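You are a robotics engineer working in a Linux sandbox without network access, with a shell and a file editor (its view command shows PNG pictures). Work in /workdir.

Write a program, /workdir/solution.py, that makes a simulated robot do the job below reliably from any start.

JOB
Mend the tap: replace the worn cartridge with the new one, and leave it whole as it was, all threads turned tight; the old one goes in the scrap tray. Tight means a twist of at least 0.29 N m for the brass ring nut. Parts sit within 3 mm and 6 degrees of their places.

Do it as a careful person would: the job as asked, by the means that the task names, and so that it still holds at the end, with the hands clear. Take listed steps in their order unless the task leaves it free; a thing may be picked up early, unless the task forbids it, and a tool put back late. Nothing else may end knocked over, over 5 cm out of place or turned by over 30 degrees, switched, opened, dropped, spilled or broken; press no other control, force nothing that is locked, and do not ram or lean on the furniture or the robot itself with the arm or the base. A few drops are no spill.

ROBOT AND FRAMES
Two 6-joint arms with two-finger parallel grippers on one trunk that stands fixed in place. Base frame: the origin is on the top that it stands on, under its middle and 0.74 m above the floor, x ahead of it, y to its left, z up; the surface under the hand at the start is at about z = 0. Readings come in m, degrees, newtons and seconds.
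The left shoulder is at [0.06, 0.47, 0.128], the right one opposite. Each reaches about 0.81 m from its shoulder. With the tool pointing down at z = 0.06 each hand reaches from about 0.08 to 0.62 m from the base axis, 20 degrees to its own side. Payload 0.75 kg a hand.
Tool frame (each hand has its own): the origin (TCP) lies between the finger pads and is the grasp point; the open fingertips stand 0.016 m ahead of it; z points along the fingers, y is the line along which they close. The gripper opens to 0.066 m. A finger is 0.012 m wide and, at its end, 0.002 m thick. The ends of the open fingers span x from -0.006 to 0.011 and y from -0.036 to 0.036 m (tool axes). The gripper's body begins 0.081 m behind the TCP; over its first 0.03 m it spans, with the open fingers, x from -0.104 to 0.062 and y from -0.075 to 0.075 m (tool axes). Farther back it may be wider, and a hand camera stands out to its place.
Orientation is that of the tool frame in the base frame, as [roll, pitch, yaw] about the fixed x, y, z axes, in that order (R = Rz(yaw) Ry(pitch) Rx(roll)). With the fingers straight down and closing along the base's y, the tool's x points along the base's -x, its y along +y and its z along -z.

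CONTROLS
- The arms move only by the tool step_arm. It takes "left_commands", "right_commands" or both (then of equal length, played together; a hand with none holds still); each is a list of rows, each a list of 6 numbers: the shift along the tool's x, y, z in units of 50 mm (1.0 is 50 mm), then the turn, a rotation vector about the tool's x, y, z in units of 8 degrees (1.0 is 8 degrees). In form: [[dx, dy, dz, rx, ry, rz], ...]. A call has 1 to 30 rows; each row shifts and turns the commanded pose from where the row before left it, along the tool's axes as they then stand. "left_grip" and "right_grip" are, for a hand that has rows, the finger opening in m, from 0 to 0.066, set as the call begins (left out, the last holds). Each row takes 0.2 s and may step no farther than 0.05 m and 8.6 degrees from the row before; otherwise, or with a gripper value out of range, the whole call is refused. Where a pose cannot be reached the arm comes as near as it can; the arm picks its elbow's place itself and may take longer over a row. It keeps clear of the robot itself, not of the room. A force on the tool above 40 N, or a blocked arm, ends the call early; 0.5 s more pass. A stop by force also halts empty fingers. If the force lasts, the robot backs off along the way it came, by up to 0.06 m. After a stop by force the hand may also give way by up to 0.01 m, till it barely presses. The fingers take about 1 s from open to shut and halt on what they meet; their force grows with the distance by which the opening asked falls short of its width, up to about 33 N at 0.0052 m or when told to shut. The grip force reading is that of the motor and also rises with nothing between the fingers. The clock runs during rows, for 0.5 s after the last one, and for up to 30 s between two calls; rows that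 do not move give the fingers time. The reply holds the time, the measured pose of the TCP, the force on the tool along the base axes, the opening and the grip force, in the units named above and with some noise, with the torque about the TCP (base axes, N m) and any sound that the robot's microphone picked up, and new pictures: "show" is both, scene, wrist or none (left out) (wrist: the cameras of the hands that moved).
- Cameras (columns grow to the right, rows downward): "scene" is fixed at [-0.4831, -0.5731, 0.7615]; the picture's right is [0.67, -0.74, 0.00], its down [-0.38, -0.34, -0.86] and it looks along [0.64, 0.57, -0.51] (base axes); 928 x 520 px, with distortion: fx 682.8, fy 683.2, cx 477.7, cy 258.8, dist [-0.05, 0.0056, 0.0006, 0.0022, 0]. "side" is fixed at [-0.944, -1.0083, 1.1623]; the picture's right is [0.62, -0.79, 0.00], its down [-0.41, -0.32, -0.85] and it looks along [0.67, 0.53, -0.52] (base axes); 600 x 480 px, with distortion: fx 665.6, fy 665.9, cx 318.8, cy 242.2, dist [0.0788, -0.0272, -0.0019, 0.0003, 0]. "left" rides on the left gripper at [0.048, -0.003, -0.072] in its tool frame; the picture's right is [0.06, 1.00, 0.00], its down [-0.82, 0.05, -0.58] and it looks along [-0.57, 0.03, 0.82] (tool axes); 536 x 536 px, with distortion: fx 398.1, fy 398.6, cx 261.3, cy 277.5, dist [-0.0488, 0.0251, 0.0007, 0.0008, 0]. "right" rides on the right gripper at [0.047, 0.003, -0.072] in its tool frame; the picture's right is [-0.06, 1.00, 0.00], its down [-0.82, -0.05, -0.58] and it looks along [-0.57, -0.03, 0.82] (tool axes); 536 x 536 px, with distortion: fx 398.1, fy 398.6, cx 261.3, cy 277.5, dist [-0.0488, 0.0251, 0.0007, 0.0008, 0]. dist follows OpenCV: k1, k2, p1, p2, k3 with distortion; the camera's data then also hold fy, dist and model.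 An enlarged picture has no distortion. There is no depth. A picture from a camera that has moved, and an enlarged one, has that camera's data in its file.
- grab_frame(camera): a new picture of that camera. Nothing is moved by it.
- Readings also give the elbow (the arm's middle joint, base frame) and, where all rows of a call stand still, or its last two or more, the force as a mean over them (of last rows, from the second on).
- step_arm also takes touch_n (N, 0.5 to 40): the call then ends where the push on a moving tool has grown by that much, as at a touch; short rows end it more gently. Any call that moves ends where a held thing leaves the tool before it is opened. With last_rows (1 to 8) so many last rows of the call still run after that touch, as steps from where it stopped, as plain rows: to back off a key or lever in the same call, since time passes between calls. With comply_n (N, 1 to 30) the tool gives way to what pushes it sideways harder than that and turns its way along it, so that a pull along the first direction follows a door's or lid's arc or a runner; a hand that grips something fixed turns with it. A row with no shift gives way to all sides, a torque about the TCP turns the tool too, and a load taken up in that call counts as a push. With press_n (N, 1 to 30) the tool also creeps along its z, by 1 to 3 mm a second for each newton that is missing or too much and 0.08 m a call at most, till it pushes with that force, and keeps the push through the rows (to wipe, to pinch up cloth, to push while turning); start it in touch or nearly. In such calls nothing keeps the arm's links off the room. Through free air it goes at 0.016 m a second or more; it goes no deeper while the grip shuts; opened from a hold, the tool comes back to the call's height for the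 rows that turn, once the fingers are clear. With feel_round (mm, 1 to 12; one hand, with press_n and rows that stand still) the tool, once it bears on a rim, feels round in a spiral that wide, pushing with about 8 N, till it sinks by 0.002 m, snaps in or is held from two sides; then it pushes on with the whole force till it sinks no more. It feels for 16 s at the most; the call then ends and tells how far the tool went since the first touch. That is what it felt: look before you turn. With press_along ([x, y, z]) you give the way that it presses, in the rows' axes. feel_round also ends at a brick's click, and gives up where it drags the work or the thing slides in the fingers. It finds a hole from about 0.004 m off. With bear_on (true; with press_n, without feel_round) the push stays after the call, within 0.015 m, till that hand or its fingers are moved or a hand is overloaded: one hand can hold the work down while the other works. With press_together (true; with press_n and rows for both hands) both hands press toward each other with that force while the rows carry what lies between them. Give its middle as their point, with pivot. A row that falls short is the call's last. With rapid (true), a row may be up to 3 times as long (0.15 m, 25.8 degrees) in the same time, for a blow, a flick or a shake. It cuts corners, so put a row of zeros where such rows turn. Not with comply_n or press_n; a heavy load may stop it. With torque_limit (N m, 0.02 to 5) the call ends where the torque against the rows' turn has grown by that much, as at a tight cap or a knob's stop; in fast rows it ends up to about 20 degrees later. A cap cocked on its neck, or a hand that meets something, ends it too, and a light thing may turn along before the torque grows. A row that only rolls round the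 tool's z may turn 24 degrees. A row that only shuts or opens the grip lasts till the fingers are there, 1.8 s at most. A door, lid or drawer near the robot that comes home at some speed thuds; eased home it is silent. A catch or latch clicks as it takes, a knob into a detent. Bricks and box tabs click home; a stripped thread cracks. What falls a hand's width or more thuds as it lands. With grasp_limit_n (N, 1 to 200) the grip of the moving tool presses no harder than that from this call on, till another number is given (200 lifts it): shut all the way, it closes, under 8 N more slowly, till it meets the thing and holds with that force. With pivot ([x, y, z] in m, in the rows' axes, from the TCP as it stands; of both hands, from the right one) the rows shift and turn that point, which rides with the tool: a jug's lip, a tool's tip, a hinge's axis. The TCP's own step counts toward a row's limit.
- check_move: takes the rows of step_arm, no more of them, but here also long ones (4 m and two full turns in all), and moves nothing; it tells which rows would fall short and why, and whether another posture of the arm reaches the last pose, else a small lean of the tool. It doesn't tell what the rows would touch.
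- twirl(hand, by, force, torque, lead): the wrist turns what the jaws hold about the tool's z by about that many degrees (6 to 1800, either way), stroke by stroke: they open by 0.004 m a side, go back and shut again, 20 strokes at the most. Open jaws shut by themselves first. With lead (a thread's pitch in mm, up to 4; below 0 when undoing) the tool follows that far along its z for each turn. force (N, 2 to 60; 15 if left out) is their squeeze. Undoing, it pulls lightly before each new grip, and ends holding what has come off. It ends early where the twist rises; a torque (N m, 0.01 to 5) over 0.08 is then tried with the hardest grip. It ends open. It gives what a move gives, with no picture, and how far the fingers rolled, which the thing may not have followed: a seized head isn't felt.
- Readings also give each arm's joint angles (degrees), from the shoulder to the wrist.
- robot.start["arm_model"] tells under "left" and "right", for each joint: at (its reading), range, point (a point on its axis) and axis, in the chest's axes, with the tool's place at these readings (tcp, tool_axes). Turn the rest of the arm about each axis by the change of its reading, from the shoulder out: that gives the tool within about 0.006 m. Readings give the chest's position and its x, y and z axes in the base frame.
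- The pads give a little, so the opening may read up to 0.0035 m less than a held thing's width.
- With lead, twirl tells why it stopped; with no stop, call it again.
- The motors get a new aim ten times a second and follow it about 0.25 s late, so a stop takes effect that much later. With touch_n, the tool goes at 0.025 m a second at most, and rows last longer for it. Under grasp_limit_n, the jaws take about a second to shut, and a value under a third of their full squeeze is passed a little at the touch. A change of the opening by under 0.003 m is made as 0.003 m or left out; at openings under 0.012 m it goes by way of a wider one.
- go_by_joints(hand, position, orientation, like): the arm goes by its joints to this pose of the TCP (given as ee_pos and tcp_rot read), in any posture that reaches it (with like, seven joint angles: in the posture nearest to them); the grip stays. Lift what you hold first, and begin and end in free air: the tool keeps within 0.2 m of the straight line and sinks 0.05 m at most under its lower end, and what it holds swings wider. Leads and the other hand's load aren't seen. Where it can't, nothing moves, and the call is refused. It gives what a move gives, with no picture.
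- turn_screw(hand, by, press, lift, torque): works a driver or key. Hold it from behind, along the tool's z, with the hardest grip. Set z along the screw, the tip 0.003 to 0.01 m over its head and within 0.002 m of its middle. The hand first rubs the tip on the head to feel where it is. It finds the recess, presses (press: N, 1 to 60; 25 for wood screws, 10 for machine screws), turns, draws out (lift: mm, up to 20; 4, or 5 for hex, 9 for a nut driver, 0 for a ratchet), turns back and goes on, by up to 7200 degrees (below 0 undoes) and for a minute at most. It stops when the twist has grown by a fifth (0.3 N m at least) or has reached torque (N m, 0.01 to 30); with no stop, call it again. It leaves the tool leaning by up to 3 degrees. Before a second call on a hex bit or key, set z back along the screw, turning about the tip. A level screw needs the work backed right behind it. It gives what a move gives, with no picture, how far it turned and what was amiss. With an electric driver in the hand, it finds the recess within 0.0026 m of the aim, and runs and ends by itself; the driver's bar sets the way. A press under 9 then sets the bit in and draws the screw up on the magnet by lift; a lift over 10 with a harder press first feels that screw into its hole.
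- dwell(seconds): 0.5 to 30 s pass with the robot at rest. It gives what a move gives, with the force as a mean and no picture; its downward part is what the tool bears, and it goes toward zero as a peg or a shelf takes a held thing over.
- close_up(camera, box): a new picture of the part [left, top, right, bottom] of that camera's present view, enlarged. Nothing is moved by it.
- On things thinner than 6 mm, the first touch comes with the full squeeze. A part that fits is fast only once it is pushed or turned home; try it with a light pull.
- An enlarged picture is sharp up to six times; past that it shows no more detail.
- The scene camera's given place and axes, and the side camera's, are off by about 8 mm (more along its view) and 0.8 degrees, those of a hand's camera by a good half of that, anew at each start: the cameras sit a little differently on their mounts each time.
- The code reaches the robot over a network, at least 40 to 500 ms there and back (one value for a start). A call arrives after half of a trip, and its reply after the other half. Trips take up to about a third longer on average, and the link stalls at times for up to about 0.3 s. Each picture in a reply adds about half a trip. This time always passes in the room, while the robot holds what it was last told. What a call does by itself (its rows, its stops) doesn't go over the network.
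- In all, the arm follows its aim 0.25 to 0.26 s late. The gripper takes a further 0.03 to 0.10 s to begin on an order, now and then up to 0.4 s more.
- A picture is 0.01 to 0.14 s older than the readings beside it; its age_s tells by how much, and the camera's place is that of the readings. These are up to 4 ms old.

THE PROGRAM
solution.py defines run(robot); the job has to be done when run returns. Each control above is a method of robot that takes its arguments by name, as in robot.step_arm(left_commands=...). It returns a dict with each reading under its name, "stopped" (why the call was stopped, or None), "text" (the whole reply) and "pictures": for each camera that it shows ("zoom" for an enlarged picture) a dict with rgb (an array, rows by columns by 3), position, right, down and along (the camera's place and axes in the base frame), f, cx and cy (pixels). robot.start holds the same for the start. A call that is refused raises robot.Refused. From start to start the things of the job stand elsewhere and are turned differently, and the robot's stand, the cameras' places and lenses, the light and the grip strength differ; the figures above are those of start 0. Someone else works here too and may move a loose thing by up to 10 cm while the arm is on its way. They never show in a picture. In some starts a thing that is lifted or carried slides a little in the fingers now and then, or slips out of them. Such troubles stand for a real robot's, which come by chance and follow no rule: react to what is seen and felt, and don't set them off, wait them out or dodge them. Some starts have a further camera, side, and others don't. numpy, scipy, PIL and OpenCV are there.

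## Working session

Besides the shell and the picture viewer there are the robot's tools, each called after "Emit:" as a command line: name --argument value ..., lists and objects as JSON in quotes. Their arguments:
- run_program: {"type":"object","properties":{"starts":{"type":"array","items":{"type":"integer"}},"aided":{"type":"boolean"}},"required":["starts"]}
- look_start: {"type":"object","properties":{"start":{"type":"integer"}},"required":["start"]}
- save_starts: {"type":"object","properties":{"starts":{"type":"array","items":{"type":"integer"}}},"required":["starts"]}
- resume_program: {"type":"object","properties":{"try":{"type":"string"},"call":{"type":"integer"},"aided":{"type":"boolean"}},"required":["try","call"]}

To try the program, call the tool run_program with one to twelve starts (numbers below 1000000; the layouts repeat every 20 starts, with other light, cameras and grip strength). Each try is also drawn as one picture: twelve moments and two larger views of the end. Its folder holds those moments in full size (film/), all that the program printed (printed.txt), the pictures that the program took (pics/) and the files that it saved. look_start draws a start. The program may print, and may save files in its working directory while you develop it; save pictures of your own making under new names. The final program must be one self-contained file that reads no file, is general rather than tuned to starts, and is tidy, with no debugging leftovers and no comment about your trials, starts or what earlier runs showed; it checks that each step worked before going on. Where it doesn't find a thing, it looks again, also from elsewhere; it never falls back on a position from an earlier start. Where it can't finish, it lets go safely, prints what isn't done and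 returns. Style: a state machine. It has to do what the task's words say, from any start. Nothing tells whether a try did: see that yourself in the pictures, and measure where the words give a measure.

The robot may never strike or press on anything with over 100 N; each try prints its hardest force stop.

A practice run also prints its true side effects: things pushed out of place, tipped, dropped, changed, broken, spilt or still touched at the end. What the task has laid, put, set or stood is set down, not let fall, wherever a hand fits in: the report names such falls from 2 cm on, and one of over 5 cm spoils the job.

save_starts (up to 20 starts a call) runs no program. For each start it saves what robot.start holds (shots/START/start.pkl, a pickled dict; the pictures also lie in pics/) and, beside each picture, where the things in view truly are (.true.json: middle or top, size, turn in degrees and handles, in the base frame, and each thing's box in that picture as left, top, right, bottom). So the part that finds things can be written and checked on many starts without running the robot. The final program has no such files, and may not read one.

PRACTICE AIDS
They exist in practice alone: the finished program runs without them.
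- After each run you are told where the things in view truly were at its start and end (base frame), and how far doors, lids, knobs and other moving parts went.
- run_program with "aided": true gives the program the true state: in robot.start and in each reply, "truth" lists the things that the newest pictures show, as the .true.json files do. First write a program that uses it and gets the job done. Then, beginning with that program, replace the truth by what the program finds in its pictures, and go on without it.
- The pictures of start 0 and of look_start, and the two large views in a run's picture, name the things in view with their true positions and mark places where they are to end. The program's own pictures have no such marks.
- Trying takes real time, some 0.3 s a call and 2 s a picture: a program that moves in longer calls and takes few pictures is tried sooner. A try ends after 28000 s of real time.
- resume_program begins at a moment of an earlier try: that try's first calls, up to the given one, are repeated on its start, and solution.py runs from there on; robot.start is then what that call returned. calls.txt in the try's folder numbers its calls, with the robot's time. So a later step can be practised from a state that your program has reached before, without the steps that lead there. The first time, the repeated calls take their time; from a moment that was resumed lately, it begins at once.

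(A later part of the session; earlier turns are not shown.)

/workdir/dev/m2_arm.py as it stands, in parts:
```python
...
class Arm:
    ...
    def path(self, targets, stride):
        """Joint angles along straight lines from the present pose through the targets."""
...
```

```bash
cd /workdir/dev && cat xl2.py st8.py e5.py e6.py e7.py e8.py e9.py e10.py e11.py e12.py
```

```text
import pickle
np.set_printoptions(precision=4, suppress=True, linewidth=200)
LOG=open('log.txt','w',buffering=1)
def log(*a): print(*a,file=LOG)
class Dev:
    def __init__(s,robot,state=None):
        s.robot=robot; s.recs=[]
        s.L,s.R=Arm(robot,'left'),Arm(robot,'right'); s.a=s.L
    def truth(s,reply=None):
        return {t['name']:t for t in (reply or s.robot.grab_frame(camera='scene')).get('truth',[]) if 'centre' in t}
    def say(s,tag,truth=False):
        a=s.a; P=inverse(s.S.tap)@a.pose; r=a.reply; h=a.hand
        log('%-10s t%.0f'%(tag,r['time']),(P[:3,3]*1000).round(1),'tilt',(P[:2,2]/DEG).round(1),'hd %.1f'%(heading_of(P)/DEG),'F',a.force.round(1),'T',r[h+'_torque'],'w %.1f'%(a.width*1000),'g',r[h+'_gripper_force'],r['stopped'] or '',[l for l in r['text'].split('\n') if not l.startswith(('left','right','chest','time','stops so'))] or '')
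        if truth:
            for n,t in s.truth().items():
                if n not in('tap leaflet','scrap tray'): log('      ',n,t['centre'],t['size'],t['yaw'],t['tilt'],t['foot_top_z'])
    def pic(s,tag,a=None):
        a=a or s.a; r=a.read(s.robot.grab_frame(camera=a.hand)) if False else s.robot.grab_frame(camera=a.hand)
        if a.hand+'_ee_pos' in r: a.read(r)
        p=r['pictures'][a.hand]
        if a.mount is None: return p
        v=hand_view(a,p)
        s.recs.append(dict(tag=tag,pics={'p':dict({k:x for k,x in p.items() if k!='rgb'},png=cv2.imencode('.png',p['rgb'][:,:,::-1])[1])},tool=a.pose,mount=a.mount,width=a.width,tap=s.S.tap,truth=r.get('truth')))
        return v
    def zoom(s,point,size=0.08):
        v=View(s.robot.start['pictures']['scene']) if 'scene' in s.robot.start.get('pictures',{}) else s.sv
        c=v.pixels(np.array(point)); h=size*v.focal[0]/norm(v.pose[:3,3]-point)/2
        s.robot.close_up(camera='scene',box=[int(c[0]-h),int(c[1]-h),int(c[0]+h),int(c[1]+h)])
    def save(s): 
        pickle.dump(s.recs,open('rec.pkl','wb'))
        log('STATE',repr(dict(values=s.S.values.tolist(),mounts={a.hand:m.tolist() for a,m in s.S.mounts.items()},aim=s.a.aim.tolist(),droop=s.a.droop.tolist())))
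    def at(s,x,y,z,heading=0.0): return s.S.tap@hand_down([x,y,z],heading*DEG)
    def calibrate(s):
        T=s.truth(s.robot.start)['chrome dome']['centre']; a=s.a
        s.S=S=Survey([s.L,s.R],T,0.)
        s.R.move(hand_down([0.3,-0.42,0.3],20*DEG),stride=0.04)
        given=inverse(a.reading)@View(s.robot.start['pictures']['left']).pose
        h0=a.chain.heading(T)/DEG; s.h0=h0
        for k,(dh,back,z) in enumerate(((0,0.02,0.27),(-50,0.03,0.24),(0,0.08,0.24),(50,0.03,0.24),(100,0.02,0.24),(50,0,0.22),(0,0,0.22))):
            d=-toward((h0+dh)*DEG)*back
            a.move(s.at(d[0],d[1],z,h0+dh))
            if a.mount is None: a.mount=S.mounts[a]=find_mount(View(s.pic('m')),given,a.width)
            v=s.pic('cal'); ex,sp=S.expect(a)
            f=Fit(v,tap_outline(),ex,sp*4,search_tap(v,ex,sp) if k<3 else None,reaches=(10,6,4,2.5,2)); S.add(a,f); log('cal',f.share,f.surprise)
    def restore(s,st):
        s.S=S=Survey([s.L,s.R],[0,0],0.); S.values=np.array(st['values']); a=s.a
        S.mounts[a]=np.array(st['mounts']['left']); a.errors,a.mount=S.share(a,S.values)[:-6],S.mount_for(a,S.values); a.forget_aim()
        s.h0=a.chain.heading(S.tap[:3,3])/DEG
        s.sv=View(s.robot.grab_frame(camera='scene')['pictures']['scene'])
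    def orbit(s,tag,z,centre=(0,0),hs=((-50,0.05),(0,0.07),(50,0.05),(50,0),(0,0))):
        for dh,back in hs:
            d=-toward((s.h0+dh)*DEG)*back; s.a.move(s.at(centre[0]+d[0],centre[1]+d[1],z,s.h0+dh)); s.pic(tag)
    def pull(s,tag,z,h,opening,steps=8,dz=0.004):
        a=s.a; a.move(s.at(0,0,z+0.04,h),grip=opening); a.settle(s.at(0,0,z+0.02,h)); s.say('above'); a.move(s.at(0,0,z,h),stride=0.005); s.say('down'); a.settle(s.at(0,0,z,h)); s.say('settled'); s.pic(tag+'_pre')
        a.relax(); a.grip(0.0); s.say('grip'); s.pic(tag+'_grip')
        q=a.q
        for i in range(steps):
            q=a.joints_for(s.at(0,0,z+dz*(i+1),h),q); st=a.send([a.neutral(q)],hold=1); s.say('pull%d'%i)
            if st: break
        a.move(s.at(0,0,z+0.06,h)); s.say('up',True); s.pic(tag+'_held')
    def put(s,tag,xy,z,h,opening):
        a=s.a; z0=(inverse(s.S.tap)@a.pose)[2,3]; a.move(s.at(*xy,z0,h),s.at(*xy,z+0.02,h)); a.settle(s.at(*xy,z+0.01,h)); s.pic(tag+'_low')
        a.move(s.at(*xy,z-0.004,h),stride=0.003); s.say('set'); a.relax(); a.grip(opening); s.say('open',True)
        a.move(s.at(*xy,z+0.06,h)); s.pic(tag+'_table'); s.zoom(apply(s.S.tap,[*xy,0.02]),0.1); a.move(s.at(*xy,0.24,h))
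    def pick(s,tag,xy,z,h,opening=OPEN):
        a=s.a; z0=(inverse(s.S.tap)@a.pose)[2,3]; a.move(s.at(*xy,0.24,h),grip=opening); a.move(s.at(*xy,z+0.06,h)); s.pic(tag+'_over'); a.settle(s.at(*xy,z+0.03,h)); s.pic(tag+'_over')
        a.move(s.at(*xy,z,h),stride=0.005); a.settle(s.at(*xy,z,h)); a.relax(); a.grip(0.0); s.say('picked'); s.pic(tag+'_picked'); a.move(s.at(*xy,0.24,h)); s.pic(tag+'_up')
    def push(s,tag,z0,z1,h,dz=0.003,limit=30,off=(0,0)):
        a=s.a; a.move(s.at(*off,0.24,h)); a.move(s.at(*off,z0+0.01,h)); a.settle(s.at(*off,z0,h)); s.say('over',True); s.pic(tag+'_over_tap'); s.zoom(apply(s.S.tap,UP*(z0-0.03)))
        q=a.q
        for z in np.arange(z0-dz,z1-1e-6,-dz):
            q1=a.joints_for(s.at(*off,z,h),q); st=a.send([a.neutral(q1)+np.clip((q1-q)/(0.12*DEG),-1,1)*STICTION],hold=2); q=q1; s.say('push %.0f'%(z*1000))
            if st or a.force[2]>limit: break
        s.pic(tag+'_in'); a.relax(); s.say('relaxed',True)
    def leave(s,h,opening=OPEN):
        a=s.a; a.grip(opening); a.move(s.at(0,0,0.24,h)); s.say('left',True)
    def trace(s):
        a=s.a; s.tr=[]; orig=a.send
        def send(*x,**k):
            r=orig(*x,**k); s.tr.append((a.aim.copy(),a.q.copy(),a.force.copy(),np.array(a.reply[a.hand+'_torque']),r)); return r
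        a.send=send
    def dump(s): pickle.dump((s.a.chain.__dict__,s.tr),open('trace.pkl','wb'))
STATE={'values': [-0.0034940921902081776, 0.028278284811465645, -0.02032504546822648, 0.07457403984333986, -0.03311893775798991, -0.1503778694300219, -0.0020628381569830377, -0.0013476339458494285, -0.013805753975536432, -0.00015419391357876595, -0.0001271423150865868, -3.463856772899132e-05, 0.0028014751049637112, 0.0019140522562030766, 0.00015989822781796128, 4.7153039822862616e-24, -1.9947319003166972e-23, 6.95976775058132e-23, -5.4150321367130515e-24, 5.355900801800423e-25, -1.7149830540803367e-23, 1.137337150937626e-24, 5.896215622593115e-25, -1.5076582434026144e-24, -7.570030701014661e-28, 2.79090824263722e-27, 5.648947420427502e-28, -5.488573756458956e-27, -4.4692354852678706e-27, -2.0790752009914604e-29, 0.2743010436710769, 0.1374199961782733, -0.022777923625041566], 'mounts': {'left': [[0.048421478241306395, -0.8184343645690476, -0.572556155619155, 0.04610085705697824], [0.9988007220811528, 0.035517856438532426, 0.03369865641504465, 0.0002560092343844585], [-0.0072441711115984984, -0.5735012404227836, 0.8191726614203106, -0.06682415492147475], [0.0, 0.0, 0.0, 1.0]]}, 'aim': [0.9955669692453154, 0.10903570203065457, 1.4874199095781504, -0.06269420299106142, 1.5832720378522067, 0.1285089718650986], 'droop': [-0.005144255674539218, 0.008704662287389189, 0.004765622508141416, 0.007980848524471937, 0.0018474651801228788, -0.0038375915084536546]}
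def run(robot):
    d=Dev(robot); d.calibrate(); d.say('cal',True)
    d.pull('button',0.1855,d.h0,0.04); d.put('button',(-0.06,0.12),0.0255,d.h0,0.04)
    d.a.grip(OPEN); d.orbit('s_lever',0.22); d.zoom(apply(d.S.tap,UP*0.16))
    d.pull('lever',0.163,0,OPEN); d.put('lever',(-0.05,0.21),0.023,0,OPEN)
    d.orbit('s_dome',0.21); d.zoom(apply(d.S.tap,UP*0.14))
    d.pull('dome',0.132,d.h0,OPEN,steps=10); d.put('dome',(0.03,0.12),0.032,d.h0,OPEN)
    d.orbit('s_ring',0.21); d.zoom(apply(d.S.tap,UP*0.13)); d.say('end',True)
    d.save()
def run(robot):
    d=Dev(robot); d.calibrate(); d.say('cal',True)
    d.pull('button',0.1855,d.h0,0.04,steps=3); d.put('button',(-0.065,0.135),0.0255,0,0.04)
    d.a.grip(OPEN)
    d.pull('lever',0.163,0,OPEN,steps=3); d.put('lever',(0.0,0.23),0.023,0,OPEN)
    d.pull('dome',0.132,d.h0,OPEN,steps=3); d.put('dome',(0.0,0.135),0.032,0,OPEN)
    d.orbit('s_ring',0.21); d.zoom(apply(d.S.tap,UP*0.13)); d.say('end',True)
    d.save()
def run(robot):
    d=Dev(robot); d.restore(STATE); a=d.a
    d.pull('ring',0.1405,d.h0,OPEN,steps=4); d.put('ring',(-0.12,0.135),0.0175,0,OPEN)
    d.orbit('s_nut',0.20); d.zoom(apply(d.S.tap,UP*0.12))
    z=0.122; h=d.h0
    a.move(d.at(0,0,z+0.04,h)); a.settle(d.at(0,0,z+0.02,h)); a.move(d.at(0,0,z,h),stride=0.005); a.settle(d.at(0,0,z,h)); d.say('settled'); d.pic('nut_pre')
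    a.relax()
    for i in range(8):
        r=a.read(robot.twirl(hand='left',by=-180,force=60,lead=-1.5)); d.say('twirl',True); log(r['text'] if i==0 else ''); log(r['left_joint angles'])
        d.pic('nut_tw')
        if a.width<0.05: break
    d.save()
def run(robot):
    d=Dev(robot); d.restore(STATE); a=d.a
    d.pull('nut',0.126,d.h0,OPEN,steps=5); d.put('nut',(-0.185,0.135),0.019,0,OPEN)
    d.orbit('s_old',0.20); d.zoom(apply(d.S.tap,UP*0.12))
    d.pull('old',0.134,d.h0,OPEN,steps=12); 
    a.move(d.at(0,0,0.24,d.h0)); d.zoom(apply(d.S.tap,UP*0.2));d.zoom(apply(d.S.tap,UP*0.1))
    d.put('old',(-0.20,0.04),0.052,0,OPEN)
    d.orbit('s_empty',0.18)
    d.save()
def run(robot):
    d=Dev(robot); d.restore(STATE); a=d.a; h=d.h0
    d.pick('new',(-0.132,-0.061),0.055,-60)
    d.push('new',0.175,0.12,h); d.leave(h); d.orbit('s_new',0.20)
    d.pick('nut',(-0.1835,0.135),0.019,0)
    d.push('nut',0.145,0.11,h,dz=0.002,limit=10)
    d.save()
def run(robot):
    d=Dev(robot); d.restore(STATE); a=d.a; h=d.h0; d.trace()
    roll=np.eye(6)[5]*DEG
    done=False; total=0
    for k in range(8):
        a.grip(OPEN); z=0.1245-0.0009*k
        a.move(d.at(0,0,z+0.002,h+110)); a.settle(d.at(0,0,z,h+110)); a.relax(); a.grip(0); d.say('grip',True)
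        q=a.q; a.send([a.neutral(a.joints_for(raised(a.pose,-0.003),a.q))],hold=2); d.say('press')
        step=20 if total<800 else 5
        for i in range(220//step):
            a.send([a.aim-step*roll],hold=2); total+=step
            tz=a.reply['left_torque'][2]
            if step==20 and i%4==3 or abs(tz)>0.09: d.say('turn %d'%total); log('lag',((a.aim-a.q)/DEG).round(2))
            if abs(tz)>0.2: break
        if abs(tz)>0.2: break
    for i in range(25):
        a.send([a.aim-2*roll],hold=2); total+=2; d.say('tight %d'%total); log('lag',((a.aim-a.q)/DEG).round(2))
        if abs(a.reply['left_torque'][2])>0.55: break
    a.relax(); d.say('relaxed',True); d.leave(h)
    d.dump()
def run(robot):
    d=Dev(robot); d.restore(STATE); a=d.a; h=d.h0; d.trace()
    d.pick('ring',(-0.118,0.134),0.0178,0)
    d.push('ring',0.162,0.13,h,dz=0.003,limit=10); d.leave(h)
    d.pick('dome',(0.0,0.133),0.032,0)
    d.push('dome',0.175,0.11,h,dz=0.003,limit=25); d.leave(h); d.orbit('s_dome2',0.21,hs=((0,0),(50,0.03)))
    d.pick('lever',(-0.001,0.227),0.023,0)
    d.push('lever',0.186,0.14,0,dz=0.002,limit=25); d.leave(0); d.orbit('s_lever2',0.22,hs=((0,0),(50,0.03)))
    d.pick('button',(-0.065,0.135),0.0255,0,0.04)
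    d.push('button',0.198,0.16,h,dz=0.002,limit=25); d.leave(h,0.04)
    d.dump(); d.save()
def run(robot):
    d=Dev(robot); d.restore(STATE); a=d.a; h=d.h0; d.trace()
    roll=np.eye(6)[5]*DEG; total=0
    for k in range(8):
        a.grip(OPEN); z=0.1245-0.0009*k
        a.move(d.at(0,0,z+0.002,h+110)); a.settle(d.at(0,0,z,h+110)); a.relax(); a.grip(0)
        a.send([a.neutral(a.joints_for(raised(a.pose,-0.003),a.q))],hold=2); q0=a.q[5]; before=a.aim.copy()
        st=a.send([a.aim-4*i*roll for i in range(1,56)],torque_limit=0.15); total+=(q0-a.q[5])/DEG; d.say('turn %d'%total)
        if st: break
    log('aim before-q',((before-a.q)/DEG).round(2),'neutral-q',((a.neutral(a.q)-a.q)/DEG).round(2))
    a.send([],hold=4); d.say('still')
    a.grip(OPEN); d.say('opened'); a.send([],hold=8); d.say('still')
    a.send([a.neutral(a.joints_for(d.at(0,0,0.16,h),a.q))],hold=3); d.say('raised'); log('lag',((a.aim-a.neutral(a.q))/DEG).round(2))
    a.settle(d.at(0,0,0.12,h)); a.relax(); a.grip(0)
    for i in range(25):
        a.send([a.aim-2*roll],hold=2); d.say('tight',i%5==4)
    a.relax(); d.leave(h)
    a.move(d.at(-0.06,-0.14,0.24,h),grip=0.02); a.move(d.at(-0.06,-0.14,0.03,h)); a.settle(d.at(-0.06,-0.14,0.022,h))
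    q=a.q
    for z in np.arange(0.021,0.010,-0.001):
        q1=a.joints_for(d.at(-0.06,-0.14,z,h),q); st=a.send([a.neutral(q1)+np.clip((q1-q)/(0.12*DEG),-1,1)*STICTION],hold=2); q=q1; d.say('tip %.0f'%(z*1000))
    a.move(d.at(-0.06,-0.14,0.1,h))
    for hd in (h,h+90):
        a.move(d.at(-0.06,-0.14,0.2,hd),grip=OPEN); d.pic('hand'); d.zoom(apply(d.S.tap,[-0.06,-0.14,0.3]),0.6)
    d.save()
```

```bash
cd /workdir/dev && cat fitparts.py sheet.py scan2.py mont.py tl.py; python3 -c "
import json
d=json.load(open('/workdir/shots/0/pics/000_scene.true.json')) if __import__('os').path.exists('/workdir/shots/0/pics/000_scene.true.json') else None
print(json.dumps(d)[:3000])"; ls /workdir/shots/0 /workdir/shots/0/pics /workdir/runs
```

```text
import sys; sys.path.insert(0,'/workdir/dev')
from sheet import *
for f in ('m1_geo','m2_arm','m3_cam','m4_fit','m6_shapes'): exec(open(f'/workdir/dev/{f}.py').read())
SEAT=dict(button=.160,lever=.140,dome=.100,ring=.123,nut=.103,old=.082,new=.082)
TABLE=dict(new=(.138,.089),ring=(.152,.284),nut=(.087,.285),dome=(.27,.283),lever=(.269,.377),button=(.205,.285),old=(.076,.189))
def samples(R):
    out={}; grasp={}
    for e in R:
        n,_,t=e['tag'].partition('_')
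        if n not in SEAT: continue
        v=View(e['pics']['p']); v.pose=e['tool']@e['mount']; hide_fingers(v,e['mount'],e['width'])
        tz=e['tool'][2,3]
        if t in('pre','grip'): P=e['tap']@frame(UP*(SEAT[n]+(0.004 if n=='nut' and e['run']=='010' else 0)))
        elif t in('over','table','picked'): P=e['tap']@frame([TABLE[n][0]-.27,TABLE[n][1]-.15,0])
        elif t in('held','low','up','over_tap'): P=e['tool']@grasp[n]
        else: continue
        if t in('grip','picked'): grasp[n]=inverse(e['tool'])@P
        if n=='old' and t in('held','low'): continue
        out.setdefault(n,[]).append((t,v,inverse(v.pose)@P))
    return out
def draw(v,f,k=2,c=(240,230),h=170):
    im=cv2.resize(v.rgb[:,:,::-1].astype(np.uint8),None,fx=k,fy=k,interpolation=cv2.INTER_CUBIC)
    if hasattr(f,'edges'):
        px=v.project(apply(f.pose,f.edges.points))
        for p,g in zip(px,f.good): cv2.circle(im,tuple(np.round((p+0.5)*k-0.5).astype(int)),2,(0,255,0) if g else (0,0,255),-1)
    return im[(c[1]-h)*k:(c[1]+h)*k,(c[0]-h)*k:(c[0]+h)*k]
if __name__=='__main__':
  S=samples(recs(['008','009','010','011','013'])); ims=[]
  for n in sys.argv[1:]:
    sh=SHAPES[n]; rows={}
    for t,v,ex in S[n]:
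        g=np.arange(-3,3.1,.5)/1e3; ps=ex@nudges(grid(g,g,g[3:-3],[0],[0],[0])); st=ps[sweep(v,sh(inverse(ex)[:3,3]),ps,2).argmax()]; f=Fit(v,sh,ex,spread_of(0.0015,0.5*DEG),st,reaches=(5,3,2.5)); print(n if t=='pre' else '',t,'%.2f'%f.share,*(step_of(inverse(ex)@f.pose)*[1e3,1e3,1e3,57,57,57]).round(1)[:5],end=' |')
        if t in('held','over_tap','table','picked') : ims.append(draw(v,f))
        # per circle residuals
        eye=inverse(f.pose)[:3,3]; E=sh(eye); E=E.only(v.shows(v.project(apply(f.pose,E.points))))
        seen,nor,w=nearest_edges(v,E.moved(f.pose),4); px=v.project(apply(f.pose,E.points)); m=((seen-px)*nor).sum(1)
        rad=unit(E.points*[1,1,0]); dr=((v.project(apply(f.pose,E.points+1e-4*rad))-px)*nor).sum(1)*10; dz=((v.project(apply(f.pose,E.points+1e-4*UP))-px)*nor).sum(1)*10
        for p,a,b,c,d in zip(E.points,m,dr,dz,w): rows.setdefault((round(norm(p[:2])*1e3,1),float(round(p[2]*1e3,1))),[]).append((a,b,c,d))
    print()
    for k,r in sorted(rows.items()):
        r=np.array(r)
        if len(r)<40: continue
        x=np.zeros(2)
        for s in (2,1,.7,.7):
            w=r[:,3]/(1+((r[:,0]-r[:,1:3]@x)/s)**2)**2; A=r[:,1:3]; x=np.linalg.solve(A.T@(A*w[:,None])+np.eye(2)*3,A.T@(w*r[:,0]))
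        print('   ',k,'n',len(r),'-> r %.2f z %.2f'%(k[0]+x[0],k[1]+x[1]),'good %.2f'%np.mean((abs(r[:,0]-r[:,1:3]@x)<.8)&(r[:,3]>.25)))
  sheet(ims,'/tmp/a.png',cols=4,size=500)
import sys; sys.path.insert(0,'/workdir/dev')
from tl import *
def recs(runs):
    out=[]
    for r in runs:
        for e in loadrec(glob.glob(f'/workdir/runs/{r}_start*/rec.pkl')[0]): e['run']=r; out.append(e)
    return out
def sheet(ims,path,cols=4,size=480):
    ims=[cv2.resize(i,(size,int(size*i.shape[0]/i.shape[1])),interpolation=cv2.INTER_CUBIC if i.shape[1]<size else cv2.INTER_AREA) for i in ims]
    while len(ims)%cols: ims.append(ims[0]*0)
    cv2.imwrite(path,np.vstack([np.hstack(ims[i:i+cols]) for i in range(0,len(ims),cols)]))
import sys; sys.path.insert(0,'/workdir/dev')
from fitparts import *
R=recs(['008','009','010','011','013'])
def V(e):
    v=View(e['pics']['p']); v.pose=e['tool']@e['mount']; hide_fingers(v,e['mount'],e['width']); return v
def best(views,make,*ranges):
    G=grid(*ranges); sc=np.zeros(len(G))
    for v,P in views:
        eye=inverse(P)[:3,3]
        for i,g in enumerate(G):
            E=make(eye,*g); px,n,st,s=edge_strength(v,E.moved(P),0); sc[i]+=(np.minimum(s[:,0],0.3)*v.shows(px)).mean()
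    o=np.argsort(-sc)[:4]; return [((G[i]*1e3).round(1).tolist(),round(sc[i]/len(views),3)) for i in o]
def rails(x0,x1):
    return lambda eye,w,z0,z1: sum((line_edges(eye,[x0,s*w,z0],[x1,s*w,z1],[0,s,0],20,ANY) for s in(-1,1)),NO_EDGES)
vs=[(V(e),e) for e in R if e['tag'] in('s_ring','s_empty','s_nut')]
print('spout',best([(v,inverse(v.pose)@e['tap']) for v,e in vs[:10]],rails(-0.06,-0.12),np.arange(14,20,.7)/1e3,np.arange(50,72,2)/1e3,np.arange(56,84,2)/1e3))
vs=[(V(e),e) for e in R if e['tag'] in('s_lever2','lever_pre','button_pre','lever_grip')]+[(V(e),e) for e in R if e['tag']=='cal'][4:]
print('handle',best([(v,inverse(v.pose)@e['tap']@frame(UP*.14)) for v,e in vs],rails(-0.03,-0.09),np.arange(8,13,.5)/1e3,np.arange(16,28,1.5)/1e3,np.arange(24,36,1.5)/1e3))
print(Chain(pickle.load(open('/workdir/shots/0/start.pkl','rb')),'left').__dict__)
ims=[]
for s in (0,5,15,4):
    p=pickle.load(open(f'/workdir/shots/{s}/start.pkl','rb'))['pictures']['scene']; v=View(p); im=p['rgb'][:,:,::-1].copy()
    t=[t for t in json.load(open(f'/workdir/shots/{s}/pics/000_scene.true.json'))['things'] if t['name']=='tap leaflet'][0]
    P=upright([*t['centre'][:2],0],(t['yaw']+90)*DEG)
    c=np.array([[-.0965,-.21,0],[-.0965,.21,0],[0.025,.21,.265],[0.025,-.21,.265]]); cv2.polylines(im,[v.pixels(apply(P,c)).round().astype(np.int32)],True,(0,0,255),1)
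    for z,r in ((0,.047),(.04,.047)):
        a=np.linspace(0,6.3,30); cv2.polylines(im,[v.pixels(np.c_[r*np.cos(a),r*np.sin(a),z+0*a]).round().astype(np.int32)],True,(0,255,255),1)
    cv2.polylines(im,[v.pixels(np.array([[0,0,.07],[-.2,0,.6]])).round().astype(np.int32)],True,(0,255,255),1)
    for r,z in((.115,0),(.07,.07)): cv2.polylines(im,[v.pixels(np.c_[.06+r*np.cos(a),.47+r*np.sin(a),z+0*a]).round().astype(np.int32)],True,(0,255,255),1)
    ims.append(im)
sheet(ims,'/tmp/a.png',2,928)
import sys,cv2,numpy as np
# mont.py out cols size files...
out,cols,size=sys.argv[1],int(sys.argv[2]),int(sys.argv[3]); fs=sys.argv[4:]
ims=[]
for f in fs:
    im=cv2.imread(f); im=cv2.resize(im,(size,int(size*im.shape[0]/im.shape[1])),interpolation=cv2.INTER_AREA if size<im.shape[1] else cv2.INTER_CUBIC)
    cv2.putText(im,f.split('/')[-1][:-4],(3,14),0,0.45,(0,255,255),1); ims.append(im)
H=max(i.shape[0] for i in ims)
ims=[np.vstack([i,np.zeros((H-i.shape[0],size,3),np.uint8)]) for i in ims]
while len(ims)%cols: ims.append(np.zeros_like(ims[0]))
cv2.imwrite(out,np.vstack([np.hstack(ims[i:i+cols]) for i in range(0,len(ims),cols)]))
import numpy as np, cv2, pickle, json, glob
from scipy.spatial.transform import Rotation as Rot
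np.set_printoptions(precision=4, suppress=True, linewidth=170)
def loadpic(base):
    p=json.load(open(base+'.json')); p['rgb']=cv2.imread(base+'.png')[:,:,::-1].copy(); return p
def loadrec(path):
    d=pickle.load(open(path,'rb'))
    for e in d:
        for p in e['pics'].values():
            if 'png' in p: p['rgb']=cv2.imdecode(p.pop('png'),1)[:,:,::-1].copy()
    return d
def ray(p,uv):
    K=np.array([[p['f'],0,p['cx']],[0,p.get('fy',p['f']),p['cy']],[0,0,1]])
    n=cv2.undistortPoints(np.array(uv,float).reshape(-1,1,2),K,np.array(p.get('dist',[0]*5),float)).reshape(-1,2)
    return n[:,:1]*np.array(p['right'])+n[:,1:]*np.array(p['down'])+np.array(p['along'])
def onz(p,uv,z):
    r=ray(p,uv); o=np.array(p['position']); return o+r*((z-o[2])/r[:,2:])
{"time_s": 0.0, "things": [{"name": "new cartridge", "centre": [0.138, 0.089, 0.038], "size": [0.035, 0.035, 0.075], "yaw": 42.0, "tilt": 0, "foot_top_z": [0.0, 0.075], "box": [414, 339, 436, 382]}, {"name": "chrome dome", "centre": [0.27, 0.15, 0.12], "size": [0.055, 0.055, 0.039], "yaw": -90.0, "tilt": 0, "foot_top_z": [0.1, 0.139], "box": [436, 263, 467, 291]}, {"name": "tap lever", "centre": [0.233, 0.15, 0.157], "size": [0.048, 0.121, 0.034], "yaw": -90.0, "tilt": 0, "foot_top_z": [0.14, 0.174], "box": [407, 246, 464, 273]}, {"name": "red index button", "centre": [0.27, 0.15, 0.168], "size": [0.022, 0.022, 0.016], "yaw": -90.0, "tilt": 0, "foot_top_z": [0.16, 0.176], "box": [444, 243, 457, 254]}, {"name": "scrap tray", "top": [0.293, -0.181, 0.004], "size": [0.124, 0.104], "yaw": -101.0}, {"name": "tap leaflet", "centre": [0.479, 0.342, 0.133], "size": [0.42, 0.193, 0.265], "yaw": -95.0, "tilt": 0, "foot_top_z": [0.0, 0.265], "box": [363, 120, 553, 308]}, {"name": "scrap tray", "centre": [0.293, -0.181, 0.015], "size":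 [0.13, 0.11, 0.03], "yaw": -101.0, "tilt": 0, "foot_top_z": [0.0, 0.03], "box": [560, 357, 664, 436]}]}
/workdir/runs:
002_start0
003_start0
004_start0
004_start16
004_start2
005_start0
005_start1
005_start9
006_start0
007_start0
008_start0
009_start0
010_start0
011_start0
012_start0
013_start0
014_start0

/workdir/shots/0:
pics
start.pkl

/workdir/shots/0/pics:
000_left.json
000_left.png
000_left.true.json
000_right.json
000_right.png
000_right.true.json
000_scene.json
000_scene.png
000_scene.true.json
000_side.json
000_side.png
000_side.true.json
```

View /workdir/start0/pics/000_scene.png

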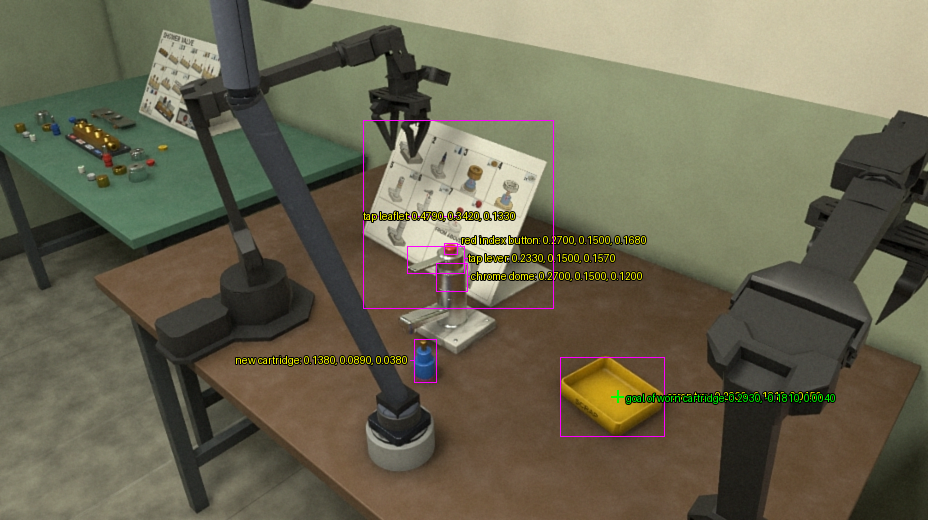

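```bash
cd /workdir && python3 -c "
import json,pickle,numpy as np
for s in range(20):
    T={}
    import glob
    for f in glob.glob(f'shots/{s}/pics/*.true.json'):
        for t in json.load(open(f))['things']:
            if 'centre' in t: T[t['name']]=t
    st=pickle.load(open(f'shots/{s}/start.pkl','rb'))
    g=lambda n:(T[n]['centre'][:2],T[n]['yaw']) if n in T else None
    print(s,'tap',g('chrome dome'),'lev',g('tap lever')[1],'new',g('new cartridge'),'tray',g('scrap tray'),'leaf',g('tap leaflet'),'L',np.round(st['left_ee_pos'],2),'R',np.round(st['right_ee_pos'],2),list(st['pictures']), np.round(st['pictures']['scene']['position'],2))
"; python3 dev/mont.py /tmp/a.png 4 480 $(for s in $(seq 0 19); do echo shots/$s/pics/000_scene.png; done)
```

```text
0 tap ([0.27, 0.15], -90.0) lev -90.0 new ([0.138, 0.089], 42.0) tray ([0.293, -0.181], -101.0) leaf ([0.479, 0.342], -95.0) L [0.35 0.35 0.29] R [ 0.3  -0.47  0.32] ['scene', 'right', 'left', 'side'] [-0.48 -0.57  0.76]
1 tap ([0.32, 0.1], -90.0) lev -90.0 new ([0.26, -0.007], -89.0) tray ([0.173, -0.117], -77.0) leaf ([0.563, 0.433], -105.0) L [0.31 0.16 0.29] R [ 0.3  -0.47  0.33] ['scene', 'right', 'left', 'side'] [-0.43 -0.62  0.74]
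2 tap ([0.27, 0.05], -90.0) lev -90.0 new ([0.397, -0.054], -160.0) tray ([0.163, -0.151], -65.0) leaf ([0.449, 0.35], -98.0) L [0.27 0.1  0.29] R [ 0.27 -0.11  0.29] ['scene', 'right', 'left', 'side'] [-0.69 -0.53  0.84]
3 tap ([0.27, 0.05], -90.0) lev -90.0 new ([0.271, -0.081], 117.0) tray ([0.141, -0.13], -79.0) leaf ([0.502, 0.395], -89.0) L [0.27 0.09 0.29] R [ 0.26 -0.12  0.29] ['scene', 'right', 'left', 'side'] [-0.27 -0.52  0.67]
4 tap ([0.32, 0.1], -90.0) lev -90.0 new ([0.425, -0.004], 91.0) tray ([0.211, -0.121], -111.0) leaf ([0.494, 0.382], -81.0) L [0.29 0.2  0.29] R [ 0.28 -0.07  0.29] ['scene', 'right', 'left', 'side'] [-0.2  -0.43  0.72]
5 tap ([0.27, 0.15], -90.0) lev -90.0 new ([0.134, 0.126], -129.0) tray None leaf ([0.467, 0.474], -96.0) L [0.3  0.3  0.34] R [ 0.3  -0.47  0.33] ['scene', 'right', 'left', 'side'] [-0.08  0.72  1.04]
6 tap ([0.27, 0.15], -90.0) lev -90.0 new ([0.239, -0.045], -59.0) tray ([0.198, -0.177], -121.0) leaf ([0.479, 0.378], -70.0) L [0.31 0.28 0.32] R [ 0.3  -0.47  0.33] ['scene', 'right', 'left', 'side'] [-0.71  0.71  0.86]
7 tap ([0.27, 0.15], -90.0) lev -90.0 new ([0.264, -0.049], 7.0) tray ([0.118, -0.162], -105.0) leaf ([0.55, 0.36], -74.0) L [0.33 0.26 0.29] R [ 0.28 -0.06  0.29] ['scene', 'right', 'left', 'side'] [-0.06  0.68  0.89]
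8 tap ([0.22, 0.0], -90.0) lev -90.0 new ([0.263, 0.129], 179.0) tray ([0.344, -0.109], -138.0) leaf ([0.512, 0.257], -73.0) L [0.27 0.09 0.29] R [ 0.28 -0.09  0.29] ['scene', 'right', 'left', 'side'] [-0.15  0.51  0.88]
9 tap ([0.27, 0.15], -90.0) lev -90.0 new ([0.291, 0.032], -125.0) tray None leaf ([0.453, 0.411], -89.0) L [0.35 0.32 0.29] R [ 0.3  -0.47  0.32] ['scene', 'right', 'left', 'side'] [-0.33 -0.62  0.88]
10 tap ([0.07, 0.15], -90.0) lev -90.0 new ([0.101, -0.023], 1.0) tray None leaf ([0.29, 0.335], -101.0) L [0.36 0.42 0.29] R [ 0.3  -0.47  0.33] ['scene', 'right', 'left', 'side'] [-0.22  0.81  0.73]
11 tap ([0.27, 0.15], -90.0) lev -90.0 new ([0.224, -0.025], -37.0) tray None leaf ([0.482, 0.494], -78.0) L [0.35 0.34 0.29] R [ 0.3  -0.47  0.33] ['scene', 'right', 'left', 'side'] [-0.12  0.66  1.02]
12 tap ([0.27, 0.15], -90.0) lev -90.0 new ([0.398, 0.043], -171.0) tray None leaf ([0.534, 0.315], -85.0) L [0.28 0.22 0.31] R [ 0.3  -0.47  0.32] ['scene', 'right', 'left', 'side'] [-0.13 -0.73  0.85]
13 tap ([0.27, 0.05], -90.0) lev -90.0 new ([0.3, -0.07], -101.0) tray ([0.16, -0.138], -111.0) leaf ([0.542, 0.185], -94.0) L [0.32 0.16 0.29] R [ 0.26 -0.12  0.29] ['scene', 'right', 'left', 'side'] [-0.27 -0.55  0.63]
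14 tap ([0.22, 0.1], -90.0) lev -90.0 new ([0.201, -0.043], -43.0) tray ([0.061, -0.153], -60.0) leaf ([0.429, 0.383], -89.0) L [0.28 0.21 0.29] R [ 0.28 -0.08  0.29] ['scene', 'right', 'left', 'side'] [-0.27 -0.29  0.97]
15 tap ([0.32, 0.1], -90.0) lev -90.0 new ([0.453, 0.035], 141.0) tray ([0.307, -0.134], -70.0) leaf ([0.454, 0.387], -74.0) L [0.3  0.19 0.29] R [ 0.28 -0.05  0.29] ['scene', 'right', 'left', 'side'] [0.55 1.09 0.94]
16 tap ([0.07, 0.15], -90.0) lev -90.0 new ([0.088, 0.007], 142.0) tray None leaf ([0.311, 0.277], -80.0) L [0.4  0.42 0.29] R [ 0.4  -0.47  0.29] ['scene', 'right', 'left', 'side'] [-0.2  -0.73  0.84]
17 tap ([0.32, 0.1], -90.0) lev -90.0 new ([0.21, 0.066], 82.0) tray ([0.183, -0.075], -118.0) leaf ([0.546, 0.356], -89.0) L [0.29 0.2  0.29] R [ 0.28 -0.05  0.29] ['scene', 'right', 'left', 'side'] [-0.33 -0.72  0.9 ]
18 tap ([0.22, 0.05], -90.0) lev -90.0 new ([0.133, -0.033], 149.0) tray ([0.183, -0.265], -82.0) leaf ([0.526, 0.266], -102.0) L [0.27 0.11 0.29] R [ 0.27 -0.11  0.29] ['scene', 'right', 'left', 'side'] [-0.47 -0.46  0.7 ]
19 tap ([0.32, 0.1], -90.0) lev -90.0 new ([0.235, 0.031], 77.0) tray ([0.376, -0.16], -68.0) leaf ([0.472, 0.461], -73.0) L [0.29 0.2  0.31] R [ 0.28 -0.06  0.29] ['scene', 'right', 'left', 'side'] [-0.14 -0.81  1.  ]
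```

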